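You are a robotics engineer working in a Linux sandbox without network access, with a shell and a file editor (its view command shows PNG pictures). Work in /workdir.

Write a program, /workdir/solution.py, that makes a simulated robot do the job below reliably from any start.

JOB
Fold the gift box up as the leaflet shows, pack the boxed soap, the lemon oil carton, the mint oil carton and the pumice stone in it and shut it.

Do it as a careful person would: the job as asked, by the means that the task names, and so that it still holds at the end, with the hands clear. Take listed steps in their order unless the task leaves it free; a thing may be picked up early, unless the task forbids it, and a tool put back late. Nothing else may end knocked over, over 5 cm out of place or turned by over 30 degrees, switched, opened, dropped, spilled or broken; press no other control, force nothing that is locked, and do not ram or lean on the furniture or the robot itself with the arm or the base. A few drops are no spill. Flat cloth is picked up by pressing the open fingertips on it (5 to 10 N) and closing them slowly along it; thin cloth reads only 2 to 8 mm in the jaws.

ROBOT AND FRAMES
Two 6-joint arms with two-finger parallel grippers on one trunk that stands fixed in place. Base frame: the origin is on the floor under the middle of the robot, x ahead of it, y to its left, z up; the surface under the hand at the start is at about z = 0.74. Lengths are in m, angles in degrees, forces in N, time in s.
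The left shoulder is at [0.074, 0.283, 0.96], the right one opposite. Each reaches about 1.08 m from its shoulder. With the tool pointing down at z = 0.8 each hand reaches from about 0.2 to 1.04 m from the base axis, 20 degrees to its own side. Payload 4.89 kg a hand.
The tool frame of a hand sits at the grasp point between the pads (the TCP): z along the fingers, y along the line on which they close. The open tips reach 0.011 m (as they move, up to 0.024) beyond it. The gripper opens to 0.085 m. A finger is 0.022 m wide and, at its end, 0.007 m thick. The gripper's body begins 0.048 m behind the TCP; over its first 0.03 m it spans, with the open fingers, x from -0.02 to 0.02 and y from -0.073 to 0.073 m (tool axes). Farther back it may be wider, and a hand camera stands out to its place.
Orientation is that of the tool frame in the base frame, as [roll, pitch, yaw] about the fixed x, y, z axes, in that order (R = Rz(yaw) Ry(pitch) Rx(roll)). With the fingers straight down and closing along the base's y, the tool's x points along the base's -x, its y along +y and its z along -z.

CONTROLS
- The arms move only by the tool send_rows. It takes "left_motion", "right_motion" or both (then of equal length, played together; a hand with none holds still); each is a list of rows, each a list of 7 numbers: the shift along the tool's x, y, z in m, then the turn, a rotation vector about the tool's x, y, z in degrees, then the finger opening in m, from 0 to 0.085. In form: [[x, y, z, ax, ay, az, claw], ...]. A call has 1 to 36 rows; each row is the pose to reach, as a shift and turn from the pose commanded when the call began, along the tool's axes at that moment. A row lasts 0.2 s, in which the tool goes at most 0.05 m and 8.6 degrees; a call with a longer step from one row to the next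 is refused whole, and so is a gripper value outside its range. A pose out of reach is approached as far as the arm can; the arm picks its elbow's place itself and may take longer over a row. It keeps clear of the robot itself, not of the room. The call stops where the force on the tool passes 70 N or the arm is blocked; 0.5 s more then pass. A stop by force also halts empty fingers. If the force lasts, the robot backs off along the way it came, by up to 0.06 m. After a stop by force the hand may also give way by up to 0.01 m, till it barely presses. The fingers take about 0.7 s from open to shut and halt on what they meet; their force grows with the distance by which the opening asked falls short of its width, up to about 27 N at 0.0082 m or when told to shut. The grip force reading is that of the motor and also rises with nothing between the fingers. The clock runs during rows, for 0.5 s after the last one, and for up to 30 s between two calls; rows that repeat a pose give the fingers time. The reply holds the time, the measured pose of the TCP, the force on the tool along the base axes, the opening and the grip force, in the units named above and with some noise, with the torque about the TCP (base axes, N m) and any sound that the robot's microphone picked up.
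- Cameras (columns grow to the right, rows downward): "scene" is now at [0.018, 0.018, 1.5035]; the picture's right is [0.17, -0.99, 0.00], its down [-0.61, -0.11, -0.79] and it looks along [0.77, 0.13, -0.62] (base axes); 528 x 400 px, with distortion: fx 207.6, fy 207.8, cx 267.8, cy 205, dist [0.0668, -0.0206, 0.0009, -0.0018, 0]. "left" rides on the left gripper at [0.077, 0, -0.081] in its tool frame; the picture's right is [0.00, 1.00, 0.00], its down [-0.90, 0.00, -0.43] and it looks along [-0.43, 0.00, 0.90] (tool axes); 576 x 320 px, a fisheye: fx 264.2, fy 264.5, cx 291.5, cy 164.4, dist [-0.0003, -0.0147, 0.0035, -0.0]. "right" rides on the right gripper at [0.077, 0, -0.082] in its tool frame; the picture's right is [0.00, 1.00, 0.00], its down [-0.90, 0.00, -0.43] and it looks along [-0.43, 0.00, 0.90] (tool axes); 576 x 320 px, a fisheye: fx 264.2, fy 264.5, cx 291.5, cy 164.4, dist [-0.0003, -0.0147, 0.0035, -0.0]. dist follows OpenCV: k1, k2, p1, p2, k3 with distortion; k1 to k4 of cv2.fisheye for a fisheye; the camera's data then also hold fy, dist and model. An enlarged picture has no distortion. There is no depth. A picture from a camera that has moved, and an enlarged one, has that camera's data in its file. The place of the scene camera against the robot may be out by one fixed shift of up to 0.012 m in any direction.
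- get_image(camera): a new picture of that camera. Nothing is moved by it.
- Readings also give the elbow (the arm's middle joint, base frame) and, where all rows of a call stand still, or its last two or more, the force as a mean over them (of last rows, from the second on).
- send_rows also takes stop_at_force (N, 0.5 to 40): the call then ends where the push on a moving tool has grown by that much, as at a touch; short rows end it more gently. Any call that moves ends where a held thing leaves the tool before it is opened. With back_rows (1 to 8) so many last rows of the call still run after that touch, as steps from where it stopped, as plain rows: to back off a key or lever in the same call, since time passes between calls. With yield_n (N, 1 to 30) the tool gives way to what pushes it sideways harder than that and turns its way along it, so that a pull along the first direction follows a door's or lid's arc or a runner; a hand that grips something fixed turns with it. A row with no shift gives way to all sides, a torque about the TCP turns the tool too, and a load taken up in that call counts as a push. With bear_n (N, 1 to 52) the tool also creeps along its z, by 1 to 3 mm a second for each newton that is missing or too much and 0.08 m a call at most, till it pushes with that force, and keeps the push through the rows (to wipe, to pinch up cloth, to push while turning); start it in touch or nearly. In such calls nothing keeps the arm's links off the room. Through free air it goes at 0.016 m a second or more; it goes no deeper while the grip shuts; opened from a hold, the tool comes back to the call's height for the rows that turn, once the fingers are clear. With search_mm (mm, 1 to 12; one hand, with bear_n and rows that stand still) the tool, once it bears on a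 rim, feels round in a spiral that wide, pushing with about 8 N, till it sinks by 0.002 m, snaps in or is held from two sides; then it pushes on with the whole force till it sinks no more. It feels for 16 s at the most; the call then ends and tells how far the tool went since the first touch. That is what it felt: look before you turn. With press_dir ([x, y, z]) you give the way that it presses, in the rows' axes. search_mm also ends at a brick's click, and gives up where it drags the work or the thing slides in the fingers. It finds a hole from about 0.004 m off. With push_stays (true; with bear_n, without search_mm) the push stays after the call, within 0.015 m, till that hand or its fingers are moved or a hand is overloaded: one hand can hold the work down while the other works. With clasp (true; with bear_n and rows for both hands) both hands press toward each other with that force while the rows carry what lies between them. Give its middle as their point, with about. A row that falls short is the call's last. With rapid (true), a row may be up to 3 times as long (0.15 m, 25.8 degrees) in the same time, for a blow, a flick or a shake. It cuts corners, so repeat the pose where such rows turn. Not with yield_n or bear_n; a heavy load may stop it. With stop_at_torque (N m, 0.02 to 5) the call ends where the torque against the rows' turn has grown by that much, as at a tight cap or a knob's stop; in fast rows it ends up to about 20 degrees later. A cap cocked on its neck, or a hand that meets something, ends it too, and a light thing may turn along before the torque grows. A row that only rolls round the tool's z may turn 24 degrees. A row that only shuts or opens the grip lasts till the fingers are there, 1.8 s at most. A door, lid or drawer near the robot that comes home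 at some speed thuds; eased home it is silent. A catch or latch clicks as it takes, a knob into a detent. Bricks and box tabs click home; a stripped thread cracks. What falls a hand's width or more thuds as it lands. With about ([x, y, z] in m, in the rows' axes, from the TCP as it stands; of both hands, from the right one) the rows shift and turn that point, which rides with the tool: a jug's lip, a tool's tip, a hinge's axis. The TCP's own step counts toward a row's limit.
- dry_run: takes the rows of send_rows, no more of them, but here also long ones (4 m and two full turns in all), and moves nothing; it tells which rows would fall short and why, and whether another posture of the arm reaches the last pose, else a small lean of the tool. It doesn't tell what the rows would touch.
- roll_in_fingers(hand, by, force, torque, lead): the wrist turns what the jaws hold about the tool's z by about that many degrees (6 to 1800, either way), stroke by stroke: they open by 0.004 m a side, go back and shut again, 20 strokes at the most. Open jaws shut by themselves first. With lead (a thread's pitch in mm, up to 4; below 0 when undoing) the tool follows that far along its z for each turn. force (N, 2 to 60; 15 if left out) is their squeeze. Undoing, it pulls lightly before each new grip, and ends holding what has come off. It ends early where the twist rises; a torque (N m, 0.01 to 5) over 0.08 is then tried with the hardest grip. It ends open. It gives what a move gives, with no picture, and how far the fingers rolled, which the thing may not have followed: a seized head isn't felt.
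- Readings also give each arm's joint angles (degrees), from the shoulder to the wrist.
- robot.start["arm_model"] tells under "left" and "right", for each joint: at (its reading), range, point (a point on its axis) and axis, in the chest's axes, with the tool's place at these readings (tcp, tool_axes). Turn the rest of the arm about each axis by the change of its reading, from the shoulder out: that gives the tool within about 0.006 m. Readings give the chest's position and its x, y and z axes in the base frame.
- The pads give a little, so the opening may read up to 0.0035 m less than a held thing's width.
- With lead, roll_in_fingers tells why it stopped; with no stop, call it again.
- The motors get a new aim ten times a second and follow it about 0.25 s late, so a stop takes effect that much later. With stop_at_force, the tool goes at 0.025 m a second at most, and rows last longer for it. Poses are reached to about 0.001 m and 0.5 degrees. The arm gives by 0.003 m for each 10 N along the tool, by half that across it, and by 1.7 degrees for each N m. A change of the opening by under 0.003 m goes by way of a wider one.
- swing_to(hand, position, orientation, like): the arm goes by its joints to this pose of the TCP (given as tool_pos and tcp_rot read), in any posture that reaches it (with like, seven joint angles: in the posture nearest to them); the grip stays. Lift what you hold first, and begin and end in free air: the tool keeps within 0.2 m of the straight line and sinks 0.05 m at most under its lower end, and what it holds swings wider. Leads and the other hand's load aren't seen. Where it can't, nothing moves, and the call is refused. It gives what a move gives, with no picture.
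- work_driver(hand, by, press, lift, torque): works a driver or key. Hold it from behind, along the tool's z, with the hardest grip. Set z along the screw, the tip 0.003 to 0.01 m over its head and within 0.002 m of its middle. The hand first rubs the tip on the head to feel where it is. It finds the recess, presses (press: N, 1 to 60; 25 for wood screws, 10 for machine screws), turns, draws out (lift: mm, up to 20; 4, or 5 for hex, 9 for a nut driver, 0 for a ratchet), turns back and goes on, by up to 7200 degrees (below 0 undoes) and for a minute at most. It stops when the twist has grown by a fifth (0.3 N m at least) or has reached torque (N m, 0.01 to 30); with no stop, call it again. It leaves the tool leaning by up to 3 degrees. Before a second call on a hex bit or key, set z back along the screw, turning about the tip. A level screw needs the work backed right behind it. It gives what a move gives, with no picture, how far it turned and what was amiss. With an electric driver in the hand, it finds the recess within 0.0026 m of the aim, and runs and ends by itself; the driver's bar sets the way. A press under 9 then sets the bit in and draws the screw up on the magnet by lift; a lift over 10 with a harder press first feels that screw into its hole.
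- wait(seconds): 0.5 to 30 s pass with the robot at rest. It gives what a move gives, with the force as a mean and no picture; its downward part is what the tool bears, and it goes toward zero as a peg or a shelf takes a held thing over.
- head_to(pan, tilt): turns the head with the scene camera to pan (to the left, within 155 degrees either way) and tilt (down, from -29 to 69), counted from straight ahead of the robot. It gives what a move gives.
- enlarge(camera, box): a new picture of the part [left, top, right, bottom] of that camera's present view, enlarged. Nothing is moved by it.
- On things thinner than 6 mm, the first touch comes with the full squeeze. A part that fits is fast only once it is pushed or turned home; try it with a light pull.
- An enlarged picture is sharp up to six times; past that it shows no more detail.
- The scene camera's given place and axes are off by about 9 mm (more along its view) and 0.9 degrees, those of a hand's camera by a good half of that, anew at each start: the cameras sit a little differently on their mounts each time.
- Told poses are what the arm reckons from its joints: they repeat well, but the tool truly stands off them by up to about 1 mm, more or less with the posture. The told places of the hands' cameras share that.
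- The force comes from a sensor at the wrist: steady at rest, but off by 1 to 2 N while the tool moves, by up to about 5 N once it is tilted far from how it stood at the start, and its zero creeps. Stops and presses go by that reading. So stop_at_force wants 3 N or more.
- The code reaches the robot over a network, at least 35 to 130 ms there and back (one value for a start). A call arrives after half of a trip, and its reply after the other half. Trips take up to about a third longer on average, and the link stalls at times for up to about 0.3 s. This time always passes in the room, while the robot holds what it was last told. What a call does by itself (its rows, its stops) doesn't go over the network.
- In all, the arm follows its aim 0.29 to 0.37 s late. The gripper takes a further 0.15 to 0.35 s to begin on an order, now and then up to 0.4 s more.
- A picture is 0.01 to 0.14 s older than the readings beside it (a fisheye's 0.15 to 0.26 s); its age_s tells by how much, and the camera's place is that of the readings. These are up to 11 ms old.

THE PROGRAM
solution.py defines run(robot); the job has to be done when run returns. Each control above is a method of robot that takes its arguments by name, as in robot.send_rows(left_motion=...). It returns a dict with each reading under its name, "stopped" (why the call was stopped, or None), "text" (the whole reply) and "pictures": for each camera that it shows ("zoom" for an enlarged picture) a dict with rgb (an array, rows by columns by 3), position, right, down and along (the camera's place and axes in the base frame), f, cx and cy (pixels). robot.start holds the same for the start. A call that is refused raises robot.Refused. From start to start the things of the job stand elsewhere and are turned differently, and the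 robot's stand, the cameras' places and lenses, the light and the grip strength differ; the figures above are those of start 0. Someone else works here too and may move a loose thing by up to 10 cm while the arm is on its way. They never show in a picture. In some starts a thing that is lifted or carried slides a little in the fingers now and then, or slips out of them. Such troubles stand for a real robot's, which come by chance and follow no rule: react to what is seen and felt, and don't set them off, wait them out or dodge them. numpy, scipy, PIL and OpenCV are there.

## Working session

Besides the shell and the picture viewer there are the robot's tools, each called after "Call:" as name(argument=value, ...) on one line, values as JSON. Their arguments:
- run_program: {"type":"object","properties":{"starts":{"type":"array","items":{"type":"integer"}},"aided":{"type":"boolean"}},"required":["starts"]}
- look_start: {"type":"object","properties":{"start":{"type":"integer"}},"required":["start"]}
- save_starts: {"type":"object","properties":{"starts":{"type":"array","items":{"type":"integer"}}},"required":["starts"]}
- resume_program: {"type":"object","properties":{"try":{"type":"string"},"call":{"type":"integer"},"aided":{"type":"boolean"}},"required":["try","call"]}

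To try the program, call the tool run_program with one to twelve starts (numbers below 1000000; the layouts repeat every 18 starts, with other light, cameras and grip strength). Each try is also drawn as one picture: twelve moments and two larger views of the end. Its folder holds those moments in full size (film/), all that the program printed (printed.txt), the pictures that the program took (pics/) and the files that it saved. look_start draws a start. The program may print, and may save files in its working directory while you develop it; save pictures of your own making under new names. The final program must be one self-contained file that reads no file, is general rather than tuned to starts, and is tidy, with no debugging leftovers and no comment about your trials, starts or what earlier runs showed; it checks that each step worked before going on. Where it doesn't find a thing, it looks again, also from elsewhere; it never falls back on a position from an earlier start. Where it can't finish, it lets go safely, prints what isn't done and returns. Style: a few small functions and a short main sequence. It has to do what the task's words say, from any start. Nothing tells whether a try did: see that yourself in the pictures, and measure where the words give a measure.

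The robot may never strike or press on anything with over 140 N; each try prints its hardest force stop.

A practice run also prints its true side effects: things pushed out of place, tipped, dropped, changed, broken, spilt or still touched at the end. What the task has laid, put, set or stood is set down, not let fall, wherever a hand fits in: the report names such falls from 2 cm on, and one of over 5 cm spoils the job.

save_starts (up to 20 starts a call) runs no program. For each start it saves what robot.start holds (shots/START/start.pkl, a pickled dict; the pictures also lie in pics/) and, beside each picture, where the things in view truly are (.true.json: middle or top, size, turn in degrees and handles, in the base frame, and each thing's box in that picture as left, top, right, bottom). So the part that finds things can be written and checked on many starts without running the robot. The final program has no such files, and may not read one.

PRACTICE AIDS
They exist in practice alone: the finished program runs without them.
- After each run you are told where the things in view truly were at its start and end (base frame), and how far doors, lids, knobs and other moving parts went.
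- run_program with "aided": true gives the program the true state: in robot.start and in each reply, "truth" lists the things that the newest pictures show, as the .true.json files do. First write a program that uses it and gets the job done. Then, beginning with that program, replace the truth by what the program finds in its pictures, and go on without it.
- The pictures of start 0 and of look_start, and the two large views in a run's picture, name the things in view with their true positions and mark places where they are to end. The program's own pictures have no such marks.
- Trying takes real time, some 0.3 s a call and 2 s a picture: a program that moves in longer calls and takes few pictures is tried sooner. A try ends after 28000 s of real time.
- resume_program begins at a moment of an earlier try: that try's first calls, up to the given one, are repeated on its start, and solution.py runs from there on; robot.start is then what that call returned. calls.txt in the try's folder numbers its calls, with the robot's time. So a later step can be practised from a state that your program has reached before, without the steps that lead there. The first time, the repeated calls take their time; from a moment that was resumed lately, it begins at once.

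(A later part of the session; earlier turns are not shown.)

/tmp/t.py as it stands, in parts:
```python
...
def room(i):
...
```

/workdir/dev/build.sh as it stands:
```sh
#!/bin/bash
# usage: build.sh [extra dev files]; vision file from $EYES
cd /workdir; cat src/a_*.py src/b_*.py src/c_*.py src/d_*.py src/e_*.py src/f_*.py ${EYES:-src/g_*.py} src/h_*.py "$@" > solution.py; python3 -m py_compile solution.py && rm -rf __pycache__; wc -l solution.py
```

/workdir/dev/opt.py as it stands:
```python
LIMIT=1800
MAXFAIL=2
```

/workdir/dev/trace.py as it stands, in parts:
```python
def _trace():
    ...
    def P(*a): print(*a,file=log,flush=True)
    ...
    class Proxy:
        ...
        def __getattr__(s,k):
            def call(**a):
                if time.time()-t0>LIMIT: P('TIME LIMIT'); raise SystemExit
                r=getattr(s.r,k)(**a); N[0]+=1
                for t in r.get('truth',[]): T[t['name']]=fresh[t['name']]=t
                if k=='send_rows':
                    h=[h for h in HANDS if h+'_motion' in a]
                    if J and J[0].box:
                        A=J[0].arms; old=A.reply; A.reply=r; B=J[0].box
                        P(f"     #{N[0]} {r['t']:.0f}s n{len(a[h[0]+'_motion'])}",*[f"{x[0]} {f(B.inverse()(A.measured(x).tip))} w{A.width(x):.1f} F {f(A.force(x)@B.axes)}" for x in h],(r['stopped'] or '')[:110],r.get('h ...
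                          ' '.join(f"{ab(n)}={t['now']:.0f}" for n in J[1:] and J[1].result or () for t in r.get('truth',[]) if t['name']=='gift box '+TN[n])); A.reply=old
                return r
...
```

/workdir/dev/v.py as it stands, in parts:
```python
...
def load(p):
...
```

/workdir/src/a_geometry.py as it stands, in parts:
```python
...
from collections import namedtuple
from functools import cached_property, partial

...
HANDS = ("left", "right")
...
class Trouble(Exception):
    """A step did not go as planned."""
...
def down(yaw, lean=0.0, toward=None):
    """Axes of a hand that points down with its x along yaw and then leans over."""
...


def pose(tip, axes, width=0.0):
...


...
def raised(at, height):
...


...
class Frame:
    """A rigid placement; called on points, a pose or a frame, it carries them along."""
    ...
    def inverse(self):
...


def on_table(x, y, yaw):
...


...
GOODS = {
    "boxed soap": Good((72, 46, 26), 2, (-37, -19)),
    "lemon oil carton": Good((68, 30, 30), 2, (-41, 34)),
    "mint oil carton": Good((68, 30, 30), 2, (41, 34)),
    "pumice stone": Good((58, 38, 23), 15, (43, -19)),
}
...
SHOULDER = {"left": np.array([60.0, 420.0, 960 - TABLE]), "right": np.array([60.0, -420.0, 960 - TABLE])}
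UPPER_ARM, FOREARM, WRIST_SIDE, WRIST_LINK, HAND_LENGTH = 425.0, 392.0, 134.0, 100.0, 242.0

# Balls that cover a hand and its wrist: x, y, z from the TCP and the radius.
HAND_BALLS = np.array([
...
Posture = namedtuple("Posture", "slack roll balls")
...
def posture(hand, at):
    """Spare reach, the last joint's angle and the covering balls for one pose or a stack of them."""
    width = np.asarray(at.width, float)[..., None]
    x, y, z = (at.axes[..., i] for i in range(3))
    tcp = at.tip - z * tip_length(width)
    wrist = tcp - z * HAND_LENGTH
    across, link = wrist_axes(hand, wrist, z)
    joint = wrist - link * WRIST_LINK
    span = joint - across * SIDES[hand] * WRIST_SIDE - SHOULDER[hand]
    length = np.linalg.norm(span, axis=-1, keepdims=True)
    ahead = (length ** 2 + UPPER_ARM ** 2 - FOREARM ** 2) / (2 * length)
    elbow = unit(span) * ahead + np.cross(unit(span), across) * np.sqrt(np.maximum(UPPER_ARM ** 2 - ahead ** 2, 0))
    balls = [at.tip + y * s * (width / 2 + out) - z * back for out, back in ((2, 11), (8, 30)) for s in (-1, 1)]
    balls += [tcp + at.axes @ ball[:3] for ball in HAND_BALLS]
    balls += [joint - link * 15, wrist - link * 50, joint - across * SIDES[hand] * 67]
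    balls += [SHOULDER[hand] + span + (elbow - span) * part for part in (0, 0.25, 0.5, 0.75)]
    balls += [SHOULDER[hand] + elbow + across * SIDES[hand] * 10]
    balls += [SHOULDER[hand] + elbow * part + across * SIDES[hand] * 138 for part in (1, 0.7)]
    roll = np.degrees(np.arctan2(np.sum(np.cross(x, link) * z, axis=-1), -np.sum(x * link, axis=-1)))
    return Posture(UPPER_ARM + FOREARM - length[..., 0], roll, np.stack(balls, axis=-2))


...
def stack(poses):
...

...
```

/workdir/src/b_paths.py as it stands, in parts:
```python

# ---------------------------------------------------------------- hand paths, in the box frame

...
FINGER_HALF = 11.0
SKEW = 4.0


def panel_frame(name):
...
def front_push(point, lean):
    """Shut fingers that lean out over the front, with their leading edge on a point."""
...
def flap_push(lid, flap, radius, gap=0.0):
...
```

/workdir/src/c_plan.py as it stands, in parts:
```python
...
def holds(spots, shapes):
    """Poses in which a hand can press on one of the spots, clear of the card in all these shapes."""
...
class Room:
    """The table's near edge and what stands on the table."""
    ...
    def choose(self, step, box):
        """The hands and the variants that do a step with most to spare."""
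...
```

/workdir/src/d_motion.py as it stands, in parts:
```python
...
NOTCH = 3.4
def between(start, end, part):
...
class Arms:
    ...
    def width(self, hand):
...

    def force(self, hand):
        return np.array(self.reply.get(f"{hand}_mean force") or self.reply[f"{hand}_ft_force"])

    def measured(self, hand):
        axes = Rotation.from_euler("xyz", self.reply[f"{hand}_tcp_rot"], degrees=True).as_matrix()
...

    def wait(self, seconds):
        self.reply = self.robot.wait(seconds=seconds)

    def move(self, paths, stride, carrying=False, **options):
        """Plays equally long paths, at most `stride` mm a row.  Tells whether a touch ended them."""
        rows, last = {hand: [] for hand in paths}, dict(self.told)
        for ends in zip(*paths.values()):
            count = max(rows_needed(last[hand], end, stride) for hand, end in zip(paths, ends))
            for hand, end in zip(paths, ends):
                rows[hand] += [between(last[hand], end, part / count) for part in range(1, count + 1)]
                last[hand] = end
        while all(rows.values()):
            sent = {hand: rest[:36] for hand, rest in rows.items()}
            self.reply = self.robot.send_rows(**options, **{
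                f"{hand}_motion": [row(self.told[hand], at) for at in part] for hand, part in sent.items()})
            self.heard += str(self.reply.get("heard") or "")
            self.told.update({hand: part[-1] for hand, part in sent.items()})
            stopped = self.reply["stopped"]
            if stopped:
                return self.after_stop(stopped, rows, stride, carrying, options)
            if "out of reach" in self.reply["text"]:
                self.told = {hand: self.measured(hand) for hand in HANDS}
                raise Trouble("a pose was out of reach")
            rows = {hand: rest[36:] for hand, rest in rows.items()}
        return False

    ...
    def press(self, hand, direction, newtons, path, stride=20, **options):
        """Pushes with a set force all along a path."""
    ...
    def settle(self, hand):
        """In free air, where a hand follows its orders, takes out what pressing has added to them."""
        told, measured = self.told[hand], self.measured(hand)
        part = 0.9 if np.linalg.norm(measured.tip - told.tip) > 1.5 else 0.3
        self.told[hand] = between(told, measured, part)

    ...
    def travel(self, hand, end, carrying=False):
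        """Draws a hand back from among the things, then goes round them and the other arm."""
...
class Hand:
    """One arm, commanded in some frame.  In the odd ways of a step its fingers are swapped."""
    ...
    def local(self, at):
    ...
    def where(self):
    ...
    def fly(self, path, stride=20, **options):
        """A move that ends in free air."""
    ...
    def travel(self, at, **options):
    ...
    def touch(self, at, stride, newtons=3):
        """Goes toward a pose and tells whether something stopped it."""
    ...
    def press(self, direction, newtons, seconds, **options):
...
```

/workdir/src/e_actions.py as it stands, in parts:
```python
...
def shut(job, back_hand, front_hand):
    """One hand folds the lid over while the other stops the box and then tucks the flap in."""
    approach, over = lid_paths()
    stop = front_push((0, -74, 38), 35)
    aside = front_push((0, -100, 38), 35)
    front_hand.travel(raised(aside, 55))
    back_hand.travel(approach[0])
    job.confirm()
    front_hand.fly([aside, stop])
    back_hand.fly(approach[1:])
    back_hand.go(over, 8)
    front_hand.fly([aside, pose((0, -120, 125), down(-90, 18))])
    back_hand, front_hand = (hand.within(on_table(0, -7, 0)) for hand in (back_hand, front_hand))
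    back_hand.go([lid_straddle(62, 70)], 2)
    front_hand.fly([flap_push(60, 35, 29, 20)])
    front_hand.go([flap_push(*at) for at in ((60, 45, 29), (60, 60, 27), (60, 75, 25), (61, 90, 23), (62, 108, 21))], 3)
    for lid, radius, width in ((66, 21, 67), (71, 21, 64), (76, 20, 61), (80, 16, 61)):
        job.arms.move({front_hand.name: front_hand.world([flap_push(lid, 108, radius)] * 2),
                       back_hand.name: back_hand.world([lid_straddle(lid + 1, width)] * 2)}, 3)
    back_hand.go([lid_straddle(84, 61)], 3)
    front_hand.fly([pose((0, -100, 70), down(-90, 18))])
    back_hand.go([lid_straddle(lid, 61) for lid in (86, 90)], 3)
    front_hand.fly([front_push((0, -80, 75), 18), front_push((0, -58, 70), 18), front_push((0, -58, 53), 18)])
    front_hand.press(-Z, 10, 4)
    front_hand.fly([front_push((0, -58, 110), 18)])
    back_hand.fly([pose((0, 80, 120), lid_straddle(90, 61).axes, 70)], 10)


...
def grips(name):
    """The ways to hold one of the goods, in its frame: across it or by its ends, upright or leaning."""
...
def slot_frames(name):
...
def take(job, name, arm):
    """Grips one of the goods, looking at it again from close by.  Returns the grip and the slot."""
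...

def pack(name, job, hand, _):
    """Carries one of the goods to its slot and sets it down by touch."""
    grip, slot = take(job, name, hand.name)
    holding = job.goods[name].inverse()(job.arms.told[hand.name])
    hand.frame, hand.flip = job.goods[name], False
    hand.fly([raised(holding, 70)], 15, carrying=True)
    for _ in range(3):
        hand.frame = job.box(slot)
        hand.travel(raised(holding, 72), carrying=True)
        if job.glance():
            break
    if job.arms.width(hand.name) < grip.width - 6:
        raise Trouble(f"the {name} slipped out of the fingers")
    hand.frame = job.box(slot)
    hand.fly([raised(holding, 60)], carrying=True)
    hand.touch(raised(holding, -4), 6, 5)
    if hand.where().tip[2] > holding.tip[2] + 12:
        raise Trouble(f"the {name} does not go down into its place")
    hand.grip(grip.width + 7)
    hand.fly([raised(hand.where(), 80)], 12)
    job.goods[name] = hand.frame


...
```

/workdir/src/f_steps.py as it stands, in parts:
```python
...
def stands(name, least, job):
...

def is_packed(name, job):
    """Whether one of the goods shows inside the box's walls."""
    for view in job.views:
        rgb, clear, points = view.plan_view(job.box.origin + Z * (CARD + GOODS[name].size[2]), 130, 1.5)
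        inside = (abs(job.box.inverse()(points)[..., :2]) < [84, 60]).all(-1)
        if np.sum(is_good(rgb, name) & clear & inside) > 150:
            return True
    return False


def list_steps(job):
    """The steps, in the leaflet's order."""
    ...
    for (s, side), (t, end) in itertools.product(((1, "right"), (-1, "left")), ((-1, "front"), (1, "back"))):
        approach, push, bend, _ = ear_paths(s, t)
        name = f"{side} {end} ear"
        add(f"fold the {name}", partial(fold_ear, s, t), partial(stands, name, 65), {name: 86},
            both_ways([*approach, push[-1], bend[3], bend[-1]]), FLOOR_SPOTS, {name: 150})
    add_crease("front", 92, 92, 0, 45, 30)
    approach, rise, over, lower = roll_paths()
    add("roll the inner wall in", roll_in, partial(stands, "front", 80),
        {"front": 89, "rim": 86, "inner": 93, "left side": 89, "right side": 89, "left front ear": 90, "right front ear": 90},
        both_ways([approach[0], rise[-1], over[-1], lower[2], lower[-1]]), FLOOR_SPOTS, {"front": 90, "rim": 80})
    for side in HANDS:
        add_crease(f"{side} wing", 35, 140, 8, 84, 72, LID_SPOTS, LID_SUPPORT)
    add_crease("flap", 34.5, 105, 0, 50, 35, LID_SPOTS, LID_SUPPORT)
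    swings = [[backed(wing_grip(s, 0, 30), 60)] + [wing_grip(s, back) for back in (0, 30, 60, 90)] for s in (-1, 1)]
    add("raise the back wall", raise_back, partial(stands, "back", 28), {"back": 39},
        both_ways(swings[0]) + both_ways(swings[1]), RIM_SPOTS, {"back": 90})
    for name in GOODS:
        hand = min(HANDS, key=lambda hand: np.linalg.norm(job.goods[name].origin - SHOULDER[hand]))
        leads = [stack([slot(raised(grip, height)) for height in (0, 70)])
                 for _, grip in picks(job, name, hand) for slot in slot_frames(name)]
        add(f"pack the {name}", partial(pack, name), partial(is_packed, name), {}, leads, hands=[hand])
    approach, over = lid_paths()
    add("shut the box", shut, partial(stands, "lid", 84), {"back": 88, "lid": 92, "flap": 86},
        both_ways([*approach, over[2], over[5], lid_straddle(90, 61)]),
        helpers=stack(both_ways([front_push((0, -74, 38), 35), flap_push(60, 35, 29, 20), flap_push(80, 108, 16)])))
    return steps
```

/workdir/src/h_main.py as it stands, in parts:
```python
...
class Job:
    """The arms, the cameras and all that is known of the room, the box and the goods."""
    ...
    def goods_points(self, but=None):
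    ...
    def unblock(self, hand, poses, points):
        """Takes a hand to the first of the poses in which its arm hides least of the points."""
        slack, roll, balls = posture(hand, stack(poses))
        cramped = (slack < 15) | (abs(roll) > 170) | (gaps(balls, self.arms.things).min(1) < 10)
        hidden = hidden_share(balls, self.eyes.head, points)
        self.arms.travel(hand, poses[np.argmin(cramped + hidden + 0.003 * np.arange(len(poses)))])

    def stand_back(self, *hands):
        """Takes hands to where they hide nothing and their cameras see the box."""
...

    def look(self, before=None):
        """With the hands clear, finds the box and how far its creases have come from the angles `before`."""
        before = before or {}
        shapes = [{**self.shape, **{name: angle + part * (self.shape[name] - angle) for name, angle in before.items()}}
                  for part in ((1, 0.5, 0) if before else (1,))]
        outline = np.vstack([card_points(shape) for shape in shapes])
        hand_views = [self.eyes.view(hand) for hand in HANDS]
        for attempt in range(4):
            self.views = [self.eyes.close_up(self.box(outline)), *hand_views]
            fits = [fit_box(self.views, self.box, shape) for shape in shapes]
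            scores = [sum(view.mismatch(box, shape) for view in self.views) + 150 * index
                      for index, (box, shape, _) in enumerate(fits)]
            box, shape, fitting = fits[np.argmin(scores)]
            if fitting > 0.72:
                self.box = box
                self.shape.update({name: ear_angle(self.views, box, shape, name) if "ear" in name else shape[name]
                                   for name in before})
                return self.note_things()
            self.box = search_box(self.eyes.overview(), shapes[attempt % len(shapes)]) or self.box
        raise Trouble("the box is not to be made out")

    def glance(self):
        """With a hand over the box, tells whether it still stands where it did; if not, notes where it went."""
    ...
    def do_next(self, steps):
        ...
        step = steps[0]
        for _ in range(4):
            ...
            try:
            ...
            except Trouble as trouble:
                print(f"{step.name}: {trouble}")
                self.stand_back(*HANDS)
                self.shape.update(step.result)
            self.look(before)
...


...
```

View /workdir/dev/leaf.png

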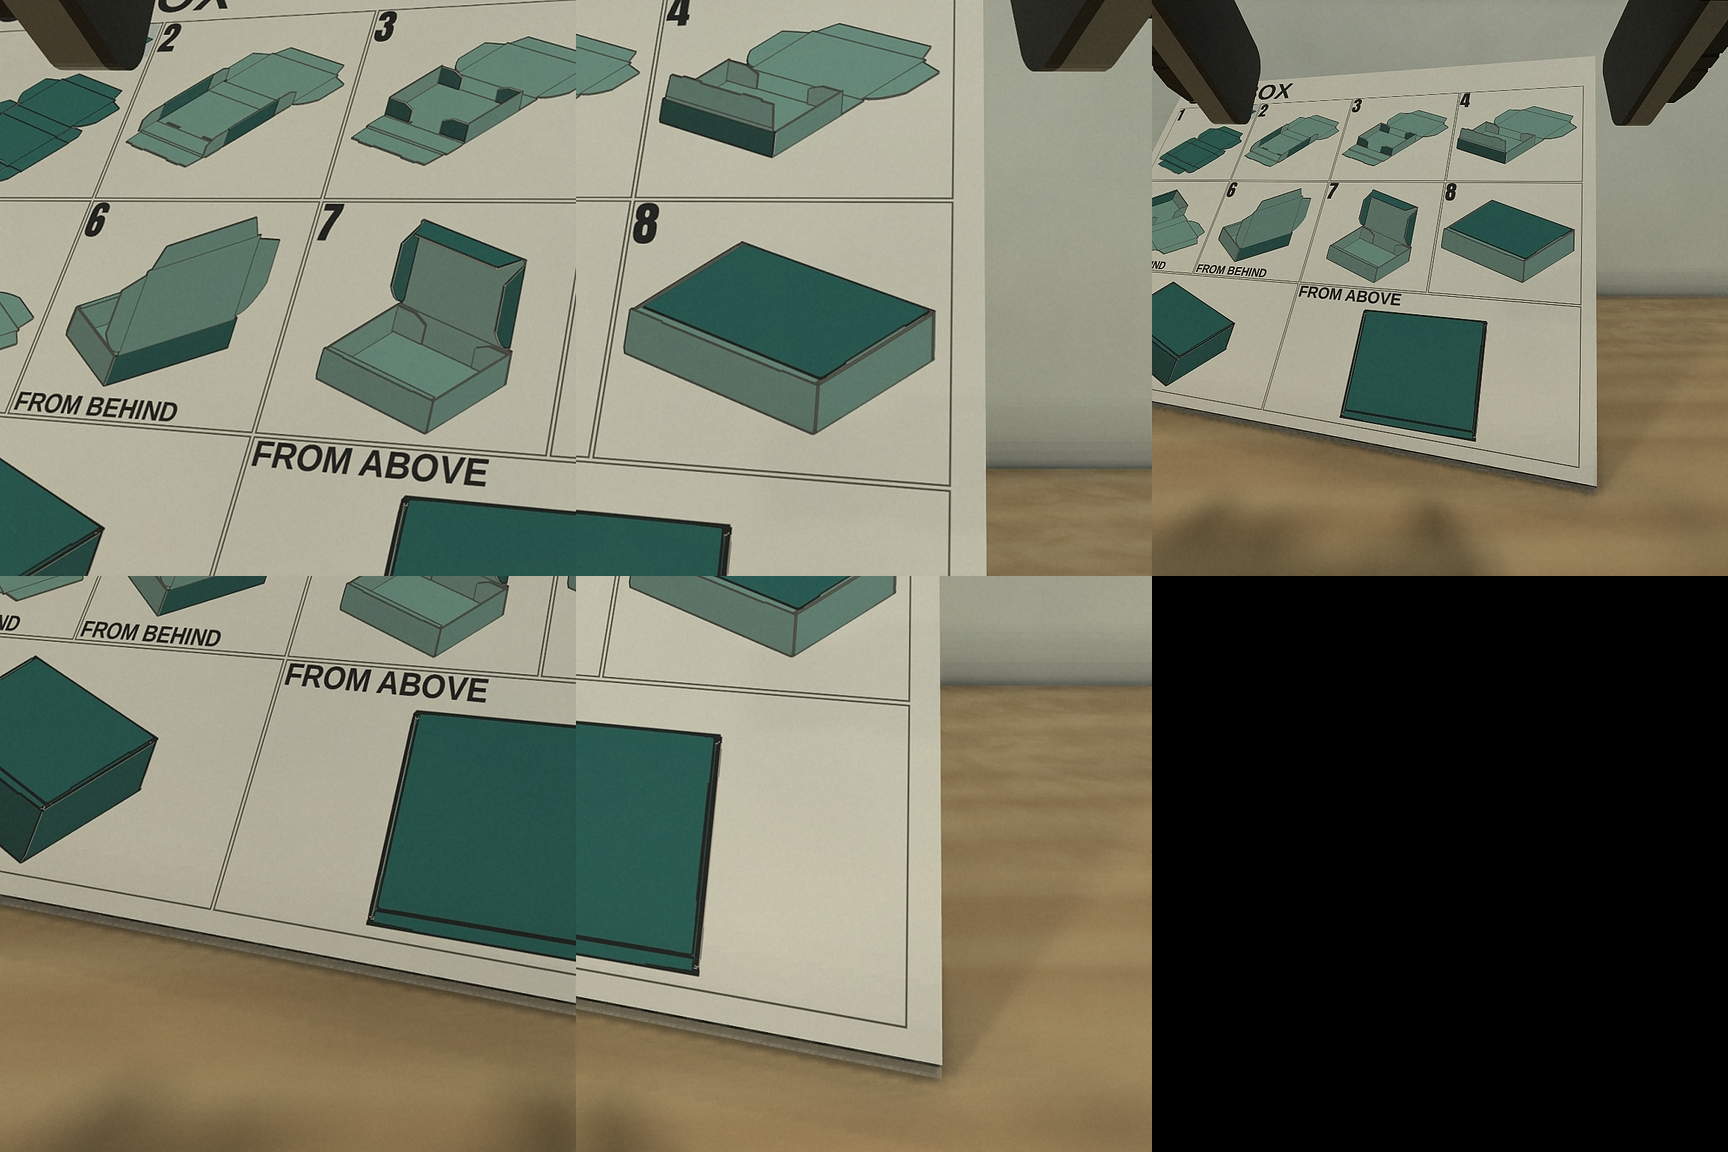

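```bash
cd /workdir
cat > dev/ed.py <<'E'
def sub(f,a,b):
    f='/workdir/src/'+[x for x in __import__('os').listdir('/workdir/src') if x.startswith(f)][0]
    s=open(f).read(); assert s.count(a)==1,(f,a,s.count(a)); open(f,'w').write(s.replace(a,b))
def cut(f,a,b,new):
    f='/workdir/src/'+[x for x in __import__('os').listdir('/workdir/src') if x.startswith(f)][0]
    s=open(f).read(); assert s.count(a)==1,(f,a,s.count(a)); i=s.index(a); j=s.index(b,i+1) if b else len(s); open(f,'w').write(s[:i]+new+s[j:])
E
python3 - <<'E'
exec(open('/workdir/dev/ed.py').read())
sub('e','''    front_hand.fly([front_push((0, -80, 75), 18), front_push((0, -58, 70), 18), front_push((0, -58, 53), 18)])
    front_hand.press(-Z, 10, 4)
    front_hand.fly([front_push((0, -58, 110), 18)])
''','''    front_hand.fly([pose((0, -100, 85), down(-90, 18)), raised(LID_PRESS, 40)])
    front_hand.touch(raised(LID_PRESS, 2), 5, 6)
    front_hand.press(-Z, 10, 4)
    front_hand.fly([raised(LID_PRESS, 60)])
''')
sub('b','SKEW = 4.0\n','SKEW = 4.0\nLID_PRESS = pose((0, -62, 46), down(-90))\n')
sub('f','flap_push(80, 108, 16)])))','flap_push(80, 108, 16), LID_PRESS])))')
sub('f','shut, partial(stands, "lid", 84),','shut, is_shut,')
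sub('f','''def is_packed(name, job):
    """Whether one of the goods shows inside the box's walls."""
    for view''','''def is_shut(job):
    return job.shape["back"] + job.shape["lid"] > 176.5


def is_packed(name, job):
    """Whether one of the goods has been set down in its slot and shows inside the box's walls."""
    if np.linalg.norm(job.box.inverse()(job.goods[name].origin)[:2] - GOODS[name].slot) > 15:
        return False
    for view''')
sub('f',', "left side": 89, "right side": 89, "left front ear": 90, "right front ear": 90}',', "left side": 89, "right side": 89}')
sub('a','''    return Posture(UPPER_ARM + FOREARM - length[..., 0], roll, np.stack(balls, axis=-2))''',
'''    cramped = np.linalg.norm((wrist - SHOULDER[hand])[..., :2], axis=-1) - NEAREST_WRIST
    return Posture(np.minimum(UPPER_ARM + FOREARM - length[..., 0], cramped), roll, np.stack(balls, axis=-2))''')
sub('a','425.0, 392.0, 134.0, 100.0, 242.0\n','425.0, 392.0, 134.0, 100.0, 242.0\nNEAREST_WRIST = 280.0\n')
cut('e','def pack(name','# -------','''def set_down(hand, holding):
    """Lowers what is held till it stands.  Lets go and tells so only if that is at the expected height."""
    hand.fly([raised(holding, 60)], carrying=True)
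    hand.touch(raised(holding, -6), 6, 5)
    standing = hand.where().tip[2] < holding.tip[2] + 12
    if standing:
        hand.grip(hand.arms.width(hand.name) + 8)
    hand.fly([raised(hand.where(), 80)], 12)
    return standing


def pack(name, job, hand, _):
    """Carries one of the goods to its slot and sets it down by touch; failing that, puts it back."""
    grip, slot = take(job, name, hand.name)
    hand = Hand(job.arms, hand.name, job.goods[name])
    holding = hand.local(job.arms.told[hand.name])
    try:
        hand.fly([raised(holding, 60)], 15, carrying=True)
        for _ in range(3):
            hand.frame = job.box(slot)
            hand.travel(raised(holding, 66), carrying=True)
            if job.glance():
                break
        hand.frame = job.box(slot)
        if job.arms.width(hand.name) < grip.width - 6:
            raise Trouble(f"the {name} slipped out of the fingers")
        if not set_down(hand, holding):
            raise Trouble(f"the {name} does not go down into its place")
        job.goods[name] = hand.frame
    except Trouble:
        job.arms.wait(1)
        if job.arms.holds(hand.name):
            hand.frame = job.goods[name]
            hand.travel(raised(holding, 66))
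            set_down(hand, holding)
        raise


''')
sub('d','''    def force(self, hand):
        return np.array(self.reply.get(f"{hand}_mean force") or self.reply[f"{hand}_ft_force"])

    def measured''','''    def holds(self, hand):
        return self.width(hand) > self.told[hand].width + NOTCH * 0.6

    def force(self, hand):
        return np.array(self.reply.get(f"{hand}_mean force") or self.reply[f"{hand}_ft_force"])

    def measured''')
sub('d','''            if "out of reach" in self.reply["text"]:
''','''            if "out of reach" in self.reply["text"] and max(map(self.lag, paths)) > 8:
''')
sub('d','''    def wait(self, seconds):''','''    def lag(self, hand):
        return np.linalg.norm(self.measured(hand).tip - self.told[hand].tip)

    def wait(self, seconds):''')
sub('d','''        told, measured = self.told[hand], self.measured(hand)
        part = 0.9 if np.linalg.norm(measured.tip - told.tip) > 1.5 else 0.3
        self.told[hand] = between(told, measured, part)''','''        self.told[hand] = between(self.told[hand], self.measured(hand), 0.9 if self.lag(hand) > 1.5 else 0.3)''')
sub('h','''        self.arms.travel(hand, poses[np.argmin(cramped + hidden + 0.003 * np.arange(len(poses)))])
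''','''        for index in np.argsort(cramped + hidden + 0.003 * np.arange(len(poses)))[:4]:
            with suppress(Trouble):
                return self.arms.travel(hand, poses[index])
''')
sub('a','from functools import','from contextlib import suppress\nfrom functools import')
sub('h','''                print(f"{step.name}: {trouble}")
                self.stand_back(*HANDS)
''','''                print(f"{step.name}: {trouble}")
                self.let_go()
''')
sub('h','''    def look(self, before=None):''','''    def let_go(self):
        for hand in filter(self.arms.holds, HANDS):
            Hand(self.arms, hand, self.box).grip(min(85, self.arms.width(hand) + 20))
        self.stand_back(*HANDS)

    def look(self, before=None):''')
E
python3 - <<'E'
s=open('/workdir/dev/trace.py').read()
s=s.replace("                if k=='send_rows':\n","                if 'reach' in r.get('text',''): P('TEXT',r['text'][:500].replace('\\n',' | '))\n                if k=='send_rows':\n")
open('/workdir/dev/trace.py','w').write(s)
E
cat > /tmp/t1.py <<'E'
exec(open('/workdir/dev/v.py').read())
for f in sorted(glob.glob('/workdir/runs/047_start*/*_state.pkl')):
    S=pickle.load(open(f,'rb'))
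    if not any(k in S['step'] for k in ('left side','roll','shut','left wing','soap')): continue
    class J: pass
    job=J(); job.room=Room(*S['room']); job.box=on_table(*S['box']); job.shape=S['shape']; job.goods={n:Frame(*g) for n,g in S['goods'].items()}
    job.goods_points=lambda but=None: Job.goods_points(job,but)
    try: steps=list_steps(job)
    except Exception as e: print(f,'ERR',e); continue
    st=[s for s in steps if s.name==S['step']][0]; c=job.room.choose(st,job.box)
    print(f[-26:],st.name,round(c.margin),c.hand)
E
python3 /tmp/t1.py; grep -h "^==" runs/047_start{1,3,9,10}/log.txt | grep "left side\|roll\|shut\|left wing\|soap" | cut -c1-90
```

```text
s/047_start0/011_state.pkl fold the left side 30 right
s/047_start0/137_state.pkl roll the inner wall in 16 right
s/047_start0/157_state.pkl roll the inner wall in 17 right
s/047_start0/177_state.pkl roll the inner wall in 19 right
s/047_start0/197_state.pkl roll the inner wall in 21 right
s/047_start1/075_state.pkl fold the left side 29 left
s/047_start1/191_state.pkl roll the inner wall in 24 right
s/047_start1/221_state.pkl fold the left wing 30 left
s/047_start1/295_state.pkl pack the boxed soap 30 right
/workdir/runs/047_start1/378_state.pkl ERR Pose.__new__() missing 3 required positional arguments: 'tip', 'axes', and 'width'
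/047_start10/011_state.pkl fold the left side 29 left
/047_start10/137_state.pkl roll the inner wall in 12 left
/047_start10/159_state.pkl fold the left wing 19 left
/047_start10/245_state.pkl pack the boxed soap 9 right
/workdir/runs/047_start10/309_state.pkl ERR Pose.__new__() missing 3 required positional arguments: 'tip', 'axes', and 'width'
/047_start13/011_state.pkl fold the left side 30 left
/047_start13/139_state.pkl roll the inner wall in 24 right
/047_start13/159_state.pkl roll the inner wall in 24 right
/047_start13/179_state.pkl roll the inner wall in 24 right
/047_start13/199_state.pkl roll the inner wall in 24 right
s/047_start2/011_state.pkl fold the left side 30 right
s/047_start2/138_state.pkl roll the inner wall in 13 right
s/047_start2/158_state.pkl roll the inner wall in 13 right
s/047_start2/178_state.pkl roll the inner wall in 14 right
s/047_start3/011_state.pkl fold the left side 30 right
s/047_start3/158_state.pkl roll the inner wall in 24 left
s/047_start3/178_state.pkl roll the inner wall in 20 left
s/047_start3/195_state.pkl roll the inner wall in 15 left
s/047_start3/212_state.pkl roll the inner wall in 11 left
s/047_start4/011_state.pkl fold the left side 30 right
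s/047_start4/137_state.pkl roll the inner wall in 16 right
s/047_start4/157_state.pkl roll the inner wall in 18 right
s/047_start4/177_state.pkl roll the inner wall in 20 right
s/047_start4/197_state.pkl roll the inner wall in 21 right
s/047_start5/011_state.pkl fold the left side 30 left
s/047_start5/137_state.pkl roll the inner wall in 13 right
s/047_start5/157_state.pkl roll the inner wall in 13 right
s/047_start6/011_state.pkl fold the left side 6 right
s/047_start6/137_state.pkl roll the inner wall in 12 right
s/047_start6/157_state.pkl roll the inner wall in 12 right
s/047_start6/177_state.pkl roll the inner wall in 13 right
s/047_start6/197_state.pkl roll the inner wall in 15 right
s/047_start9/086_state.pkl fold the left side 16 right
== #75 real 268 cpu 36 fold the left side 29 left 0 -9.7 -0.0 to -0 lean 28
== #191 real 810 cpu 45 roll the inner wall in 28 right 0 4.1 24.9 to 120 lean 42
== #221 real 960 cpu 55 fold the left wing 30 left 0 34.9 188.4 to -120 lean 28
== #295 real 1234 cpu 62 pack the boxed soap 30 right 0 
== #378 real 1490 cpu 72 shut the box 30 left 0 0.0 -83.0 to -90 lean 35
== #11 real 40 cpu 5 fold the left side 30 right 0 -8.4 -4.9 to 30 lean 28
== #158 real 723 cpu 37 roll the inner wall in 24 left 0 -4.1 24.9 to 60 lean 42
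== #178 real 820 cpu 39 roll the inner wall in 20 left 0 -4.1 24.9 to 60 lean 42
== #195 real 905 cpu 40 roll the inner wall in 15 left 0 30.1 23.6 to 60 lean 28
== #212 real 981 cpu 41 roll the inner wall in 11 left 0 30.1 23.6 to 60 lean 28
== #86 real 342 cpu 38 fold the left side 16 right 0 0.0 -16.8 to -90 lean 42
== #11 real 51 cpu 5 fold the left side 29 left 0 39.1 -17.9 to -120 lean 42
== #137 real 704 cpu 29 roll the inner wall in 15 left 0 26.6 27.1 to 30 lean 28
== #159 real 825 cpu 31 fold the left wing 19 left 0 -7.1 159.1 to -30 lean 42
== #245 real 1191 cpu 46 pack the boxed soap 9 right 0 
== #309 real 1369 cpu 52 shut the box 9 left 0 0.0 -83.0 to -90 lean 35
```

```bash
cd /workdir; python3 - <<'E'
exec(open('/workdir/dev/ed.py').read())
sub('f','''        hand = min(HANDS, key=lambda hand: np.linalg.norm(job.goods[name].origin - SHOULDER[hand]))
        leads = [stack([slot(raised(grip, height)) for height in (0, 70)])
                 for _, grip in picks(job, name, hand) for slot in slot_frames(name)]
''','''        hand = min(HANDS, key=lambda hand: np.linalg.norm(job.goods[name].origin - SHOULDER[hand]))
        leads = [stack([slot(raised(grip, height)) for height in (0, 70)])
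                 for grip in [at for _, at in picks(job, name, hand)] or grips(name) for slot in slot_frames(name)]
''')
E
sed -i 's/LIMIT=1800/LIMIT=2300/' dev/opt.py; dev/build.sh dev/opt.py dev/trace.py
```

```text
1753 solution.py
```

Call:
run_program(starts=[18,20,21,22,23,24,25,26,27,29,30,31], aided=true)

```text
start 18: the program ran to its end; ended at 563 s after 198 calls; force stops 0; side effects: none; picture: runs/050_start18/film.png
truly, at the start (base frame, m): gift box middle [0.773, 0.242, 0.741], turned 26.0 degrees; boxed soap middle [0.951, -0.167, 0.762], turned -170.0 degrees; gift box inside top [0.772, 0.244, 0.743], turned 26.0 degrees; lemon oil carton middle [0.938, -0.053, 0.764], turned -90.0 degrees; mint oil carton middle [0.844, -0.063, 0.764], turned -79.0 degrees; pumice stone middle [0.842, -0.179, 0.76], turned -94.0 degrees; gift box left back ear middle [0.631, 0.275, 0.741], turned to 0.0 degrees (shut 90.0, open 0.0); gift box left side middle [0.672, 0.192, 0.741], turned to 0.0 degrees (shut 90.0, open 0.0); gift box left lid wing middle [0.599, 0.362, 0.741], turned to 0.0 degrees (shut 90.0, open 0.0); gift box left front ear middle [0.714, 0.107, 0.741], turned to -0.0 degrees (shut 90.0, open 0.0); gift box back wall middle [0.732, 0.326, 0.741], turned to -0.0 degrees (shut 90.0, open 0.0); gift box lid middle [0.693, 0.405, 0.741], turned to 0.0 degrees (shut 90.0, open 0.0); gift box lid flap middle [0.656, 0.48, 0.741], turned to 0.0 degrees (shut 90.0, open 0.0); gift box front wall middle [0.814, 0.158, 0.741], turned to -0.0 degrees (shut 90.0, open 0.0); gift box wall top middle [0.825, 0.136, 0.741], turned to -0.0 degrees (shut 90.0, open 0.0); gift box inner wall middle [0.836, 0.114, 0.741],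 turned to 0.0 degrees (shut 90.0, open 0.0)
truly, at the end (base frame, m): gift box middle [0.659, 0.235, 0.741], turned -1.0 degrees; boxed soap middle [0.951, -0.167, 0.762], turned -170.0 degrees; gift box inside top [0.659, 0.236, 0.743], turned -1.0 degrees; lemon oil carton middle [0.938, -0.053, 0.764], turned -90.0 degrees; mint oil carton middle [0.844, -0.063, 0.764], turned -79.0 degrees; pumice stone middle [0.842, -0.179, 0.76], turned -94.0 degrees; gift box left lid wing middle [0.559, 0.42, 0.742], turned to 0.0 degrees (shut 90.0, open 0.0); goods board middle [0.895, -0.113, 0.744], turned -174.0 degrees; gift box wall top middle [0.657, 0.135, 0.778], turned to 32.9 degrees (shut 90.0, open 0.0); gift box left back ear middle [0.59, 0.306, 0.766], turned to 85.3 degrees (shut 90.0, open 0.0); gift box inner wall middle [0.657, 0.154, 0.791], turned to 71.0 degrees (shut 90.0, open 0.0); gift box lid flap middle [0.663, 0.499, 0.742], turned to -0.0 degrees (shut 90.0, open 0.0); gift box right front ear middle [0.725, 0.163, 0.766], turned to 86.0 degrees (shut 90.0, open 0.0); gift box lid middle [0.662, 0.416, 0.742], turned to -0.1 degrees (shut 90.0, open 0.0); gift box front wall middle [0.657, 0.149, 0.758], turned to 50.2 degrees (shut 90.0, open 0.0); gift box left side middle [0.565, 0.236, 0.763], turned to 83.4 degrees (shut 90.0, open 0.0)
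truly, parts that move: gift box left back ear turns from 90 (shut) to 0 (open) degrees: 0 at the start, -23.2 to 146.9 on the way, 85.3 at the end; gift box left side turns from 90 (shut) to 0 (open) degrees: 0 at the start, 0 to 144.5 on the way, 83.4 at the end; gift box left lid wing turns from 90 (shut) to 0 (open) degrees: 0 at the start, 0 to 0 on the way, 0 at the end; gift box left front ear turns from 90 (shut) to 0 (open) degrees: -0 at the start, -23.2 to 150.5 on the way, 87.1 at the end; gift box back wall turns from 90 (shut) to 0 (open) degrees: -0 at the start, -0.2 to 0.2 on the way, 0.2 at the end; gift box lid turns from 90 (shut) to 0 (open) degrees: 0 at the start, -0.2 to 0.1 on the way, -0.1 at the end; gift box lid flap turns from 90 (shut) to 0 (open) degrees: 0 at the start, 0 to 0 on the way, -0 at the end; gift box front wall turns from 90 (shut) to 0 (open) degrees: -0 at the start, -0 to 90.7 on the way, 50.2 at the end
last: roll the inner wall in real 1055

start 20: the program ran to its end; ended at 942 s after 366 calls; force stops 0; side effects: none; picture: runs/050_start20/film.png
truly, at the start (base frame, m): gift box middle [0.789, 0.129, 0.741], turned 40.0 degrees; boxed soap middle [0.781, -0.24, 0.762], turned 92.0 degrees; gift box inside top [0.788, 0.13, 0.743], turned 40.0 degrees; lemon oil carton middle [0.896, -0.244, 0.764], turned 172.0 degrees; mint oil carton middle [0.899, -0.149, 0.764], turned -177.0 degrees; pumice stone middle [0.785, -0.13, 0.76], turned 168.0 degrees; gift box left lid wing middle [0.592, 0.204, 0.741], turned to 0.0 degrees (shut 90.0, open 0.0); gift box left back ear middle [0.643, 0.127, 0.741], turned to 0.0 degrees (shut 90.0, open 0.0); gift box lid middle [0.673, 0.268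, 0.741], turned to -0.0 degrees (shut 90.0, open 0.0); gift box lid flap middle [0.619, 0.332, 0.741], turned to 0.0 degrees (shut 90.0, open 0.0); gift box left side middle [0.702, 0.056, 0.741], turned to 0.0 degrees (shut 90.0, open 0.0); gift box back wall middle [0.729, 0.2, 0.741], turned to -0.0 degrees (shut 90.0, open 0.0); gift box right lid wing middle [0.75, 0.336, 0.741], turned to 0.0 degrees (shut 90.0, open 0.0); gift box left front ear middle [0.763, -0.017, 0.741], turned to -0.0 degrees (shut 90.0, open 0.0); gift box right back ear middle [0.816, 0.272, 0.741], turned to 0.0 degrees (shut 90.0, open 0.0); goods board middle [0.843, -0.192, 0.744], turned 88.0 degrees
truly, at the end (base frame, m): gift box middle [0.661, 0.193, 0.741], turned 0.0 degrees; boxed soap middle [0.624, 0.169, 0.756], turned 180.0 degrees; gift box inside top [0.661, 0.194, 0.743], turned 0.0 degrees; lemon oil carton middle [0.615, 0.225, 0.758], turned 180.0 degrees; mint oil carton middle [0.702, 0.227, 0.758], turned 180.0 degrees; pumice stone middle [0.706, 0.173, 0.754], turned 0.0 degrees; gift box left lid wing middle [0.572, 0.345, 0.821], turned to 86.5 degrees (shut 90.0, open 0.0); gift box lid flap middle [0.66, 0.408, 0.863], turned to 48.9 degrees (shut 90.0, open 0.0); gift box lid middle [0.66, 0.353, 0.807], turned to -0.9 degrees (shut 90.0, open 0.0); gift box left back ear middle [0.593, 0.263, 0.763], turned to 85.3 degrees (shut 90.0, open 0.0); gift box wall top middle [0.661, 0.124, 0.785], turned to 86.7 degrees (shut 90.0, open 0.0); goods board middle [0.843, -0.192, 0.744], turned 88.0 degrees; gift box front wall middle [0.661, 0.121, 0.763], turned to 89.3 degrees (shut 90.0, open 0.0); gift box left front ear middle [0.596, 0.124, 0.763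], turned to 89.5 degrees (shut 90.0, open 0.0); gift box right lid wing middle [0.747, 0.346, 0.821], turned to 89.2 degrees (shut 90.0, open 0.0); gift box inner wall middle [0.661, 0.128, 0.764], turned to 92.4 degrees (shut 90.0, open 0.0)
truly, parts that move: gift box left lid wing turns from 90 (shut) to 0 (open) degrees: 0 at the start, -0.3 to 154.9 on the way, 86.5 at the end; gift box left back ear turns from 90 (shut) to 0 (open) degrees: 0 at the start, -20.2 to 146.9 on the way, 85.3 at the end; gift box lid turns from 90 (shut) to 0 (open) degrees: -0 at the start, -0.9 to 3.7 on the way, -0.9 at the end; gift box lid flap turns from 90 (shut) to 0 (open) degrees: 0 at the start, 0 to 98.3 on the way, 48.9 at the end; gift box left side turns from 90 (shut) to 0 (open) degrees: 0 at the start, 0 to 143.4 on the way, 88.9 at the end; gift box back wall turns from 90 (shut) to 0 (open) degrees: -0 at the start, -0.2 to 40.7 on the way, 36.9 at the end; gift box right lid wing turns from 90 (shut) to 0 (open) degrees: 0 at the start, 0 to 155.8 on the way, 89.2 at the end; gift box left front ear turns from 90 (shut) to 0 (open) degrees: -0 at the start, -20.2 to 145.3 on the way, 89.5 at the end
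survey: the views of the blank disagree
survey: the views of the blank disagree
survey: the blank is not in sight
pack the mint oil carton: stopped in row 14 (right hand): the held thing left the tool; the commanded pose is 
shut the box: there is no place within reach for it
shut the box: there is no place within reach for it
shut the box: there is no place within reach for it
shut the box: there is no place within reach for it
Stopped: could not shut the box.  Not done: shut the box
last: pack the pumice stone real 1635

start 21: the program ran to its end; ended at 993 s after 395 calls; force stops 0; side effects: none; picture: runs/050_start21/film.png
truly, at the start (base frame, m): gift box middle [0.826, 0.244, 0.741], turned 27.0 degrees; boxed soap middle [0.876, -0.166, 0.762], turned 161.0 degrees; gift box inside top [0.826, 0.245, 0.743], turned 27.0 degrees; lemon oil carton middle [0.922, -0.06, 0.764], turned -119.0 degrees; mint oil carton middle [0.835, -0.023, 0.764], turned -108.0 degrees; pumice stone middle [0.775, -0.122, 0.76], turned -123.0 degrees; gift box left back ear middle [0.684, 0.276, 0.741], turned to 0.0 degrees (shut 90.0, open 0.0); gift box left side middle [0.725, 0.193, 0.741], turned to 0.0 degrees (shut 90.0, open 0.0); gift box left lid wing middle [0.652, 0.362, 0.741], turned to 0.0 degrees (shut 90.0, open 0.0); gift box back wall middle [0.785, 0.327, 0.741], turned to -0.0 degrees (shut 90.0, open 0.0); gift box left front ear middle [0.768, 0.108, 0.741], turned to -0.0 degrees (shut 90.0, open 0.0); gift box lid middle [0.745, 0.406, 0.741], turned to -0.0 degrees (shut 90.0, open 0.0); goods board middle [0.854, -0.091, 0.744], turned 157.0 degrees; gift box front wall middle [0.868, 0.16, 0.741], turned to -0.0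 degrees (shut 90.0, open 0.0); gift box lid flap middle [0.707, 0.48, 0.741], turned to 0.0 degrees (shut 90.0, open 0.0); gift box wall top middle [0.88, 0.138, 0.741], turned to -0.0 degrees (shut 90.0, open 0.0)
truly, at the end (base frame, m): gift box middle [0.775, 0.193, 0.741], turned 104.0 degrees; boxed soap middle [0.806, 0.163, 0.756], turned -76.0 degrees; gift box inside top [0.773, 0.193, 0.743], turned 104.0 degrees; lemon oil carton middle [0.753, 0.146, 0.758], turned -77.0 degrees; mint oil carton middle [0.735, 0.226, 0.758], turned -77.0 degrees; pumice stone middle [0.774, -0.124, 0.76], turned -123.0 degrees; gift box right lid wing middle [0.607, 0.243, 0.823], turned to 88.5 degrees (shut 90.0, open 0.0); gift box left lid wing middle [0.648, 0.073, 0.823], turned to 87.6 degrees (shut 90.0, open 0.0); goods board middle [0.853, -0.092, 0.744], turned 157.0 degrees; gift box lid flap middle [0.568, 0.143, 0.866], turned to 47.6 degrees (shut 90.0, open 0.0); gift box right back ear middle [0.691, 0.242, 0.763], turned to 85.1 degrees (shut 90.0, open 0.0); gift box left back ear middle [0.722, 0.111, 0.763], turned to 84.3 degrees (shut 90.0, open 0.0); gift box right side middle [0.753, 0.282, 0.763], turned to 89.2 degrees (shut 90.0, open 0.0); gift box left side middle [0.796, 0.104, 0.763], turned to 89.2 degrees (shut 90.0, open 0.0); gift box lid middle [0.621, 0.156, 0.808], turned to -0.2 degrees (shut 90.0, open 0.0); gift box left front ear middle [0.857, 0.146, 0.763], turned to 89.5 degrees (shut 90.0, open 0.0)
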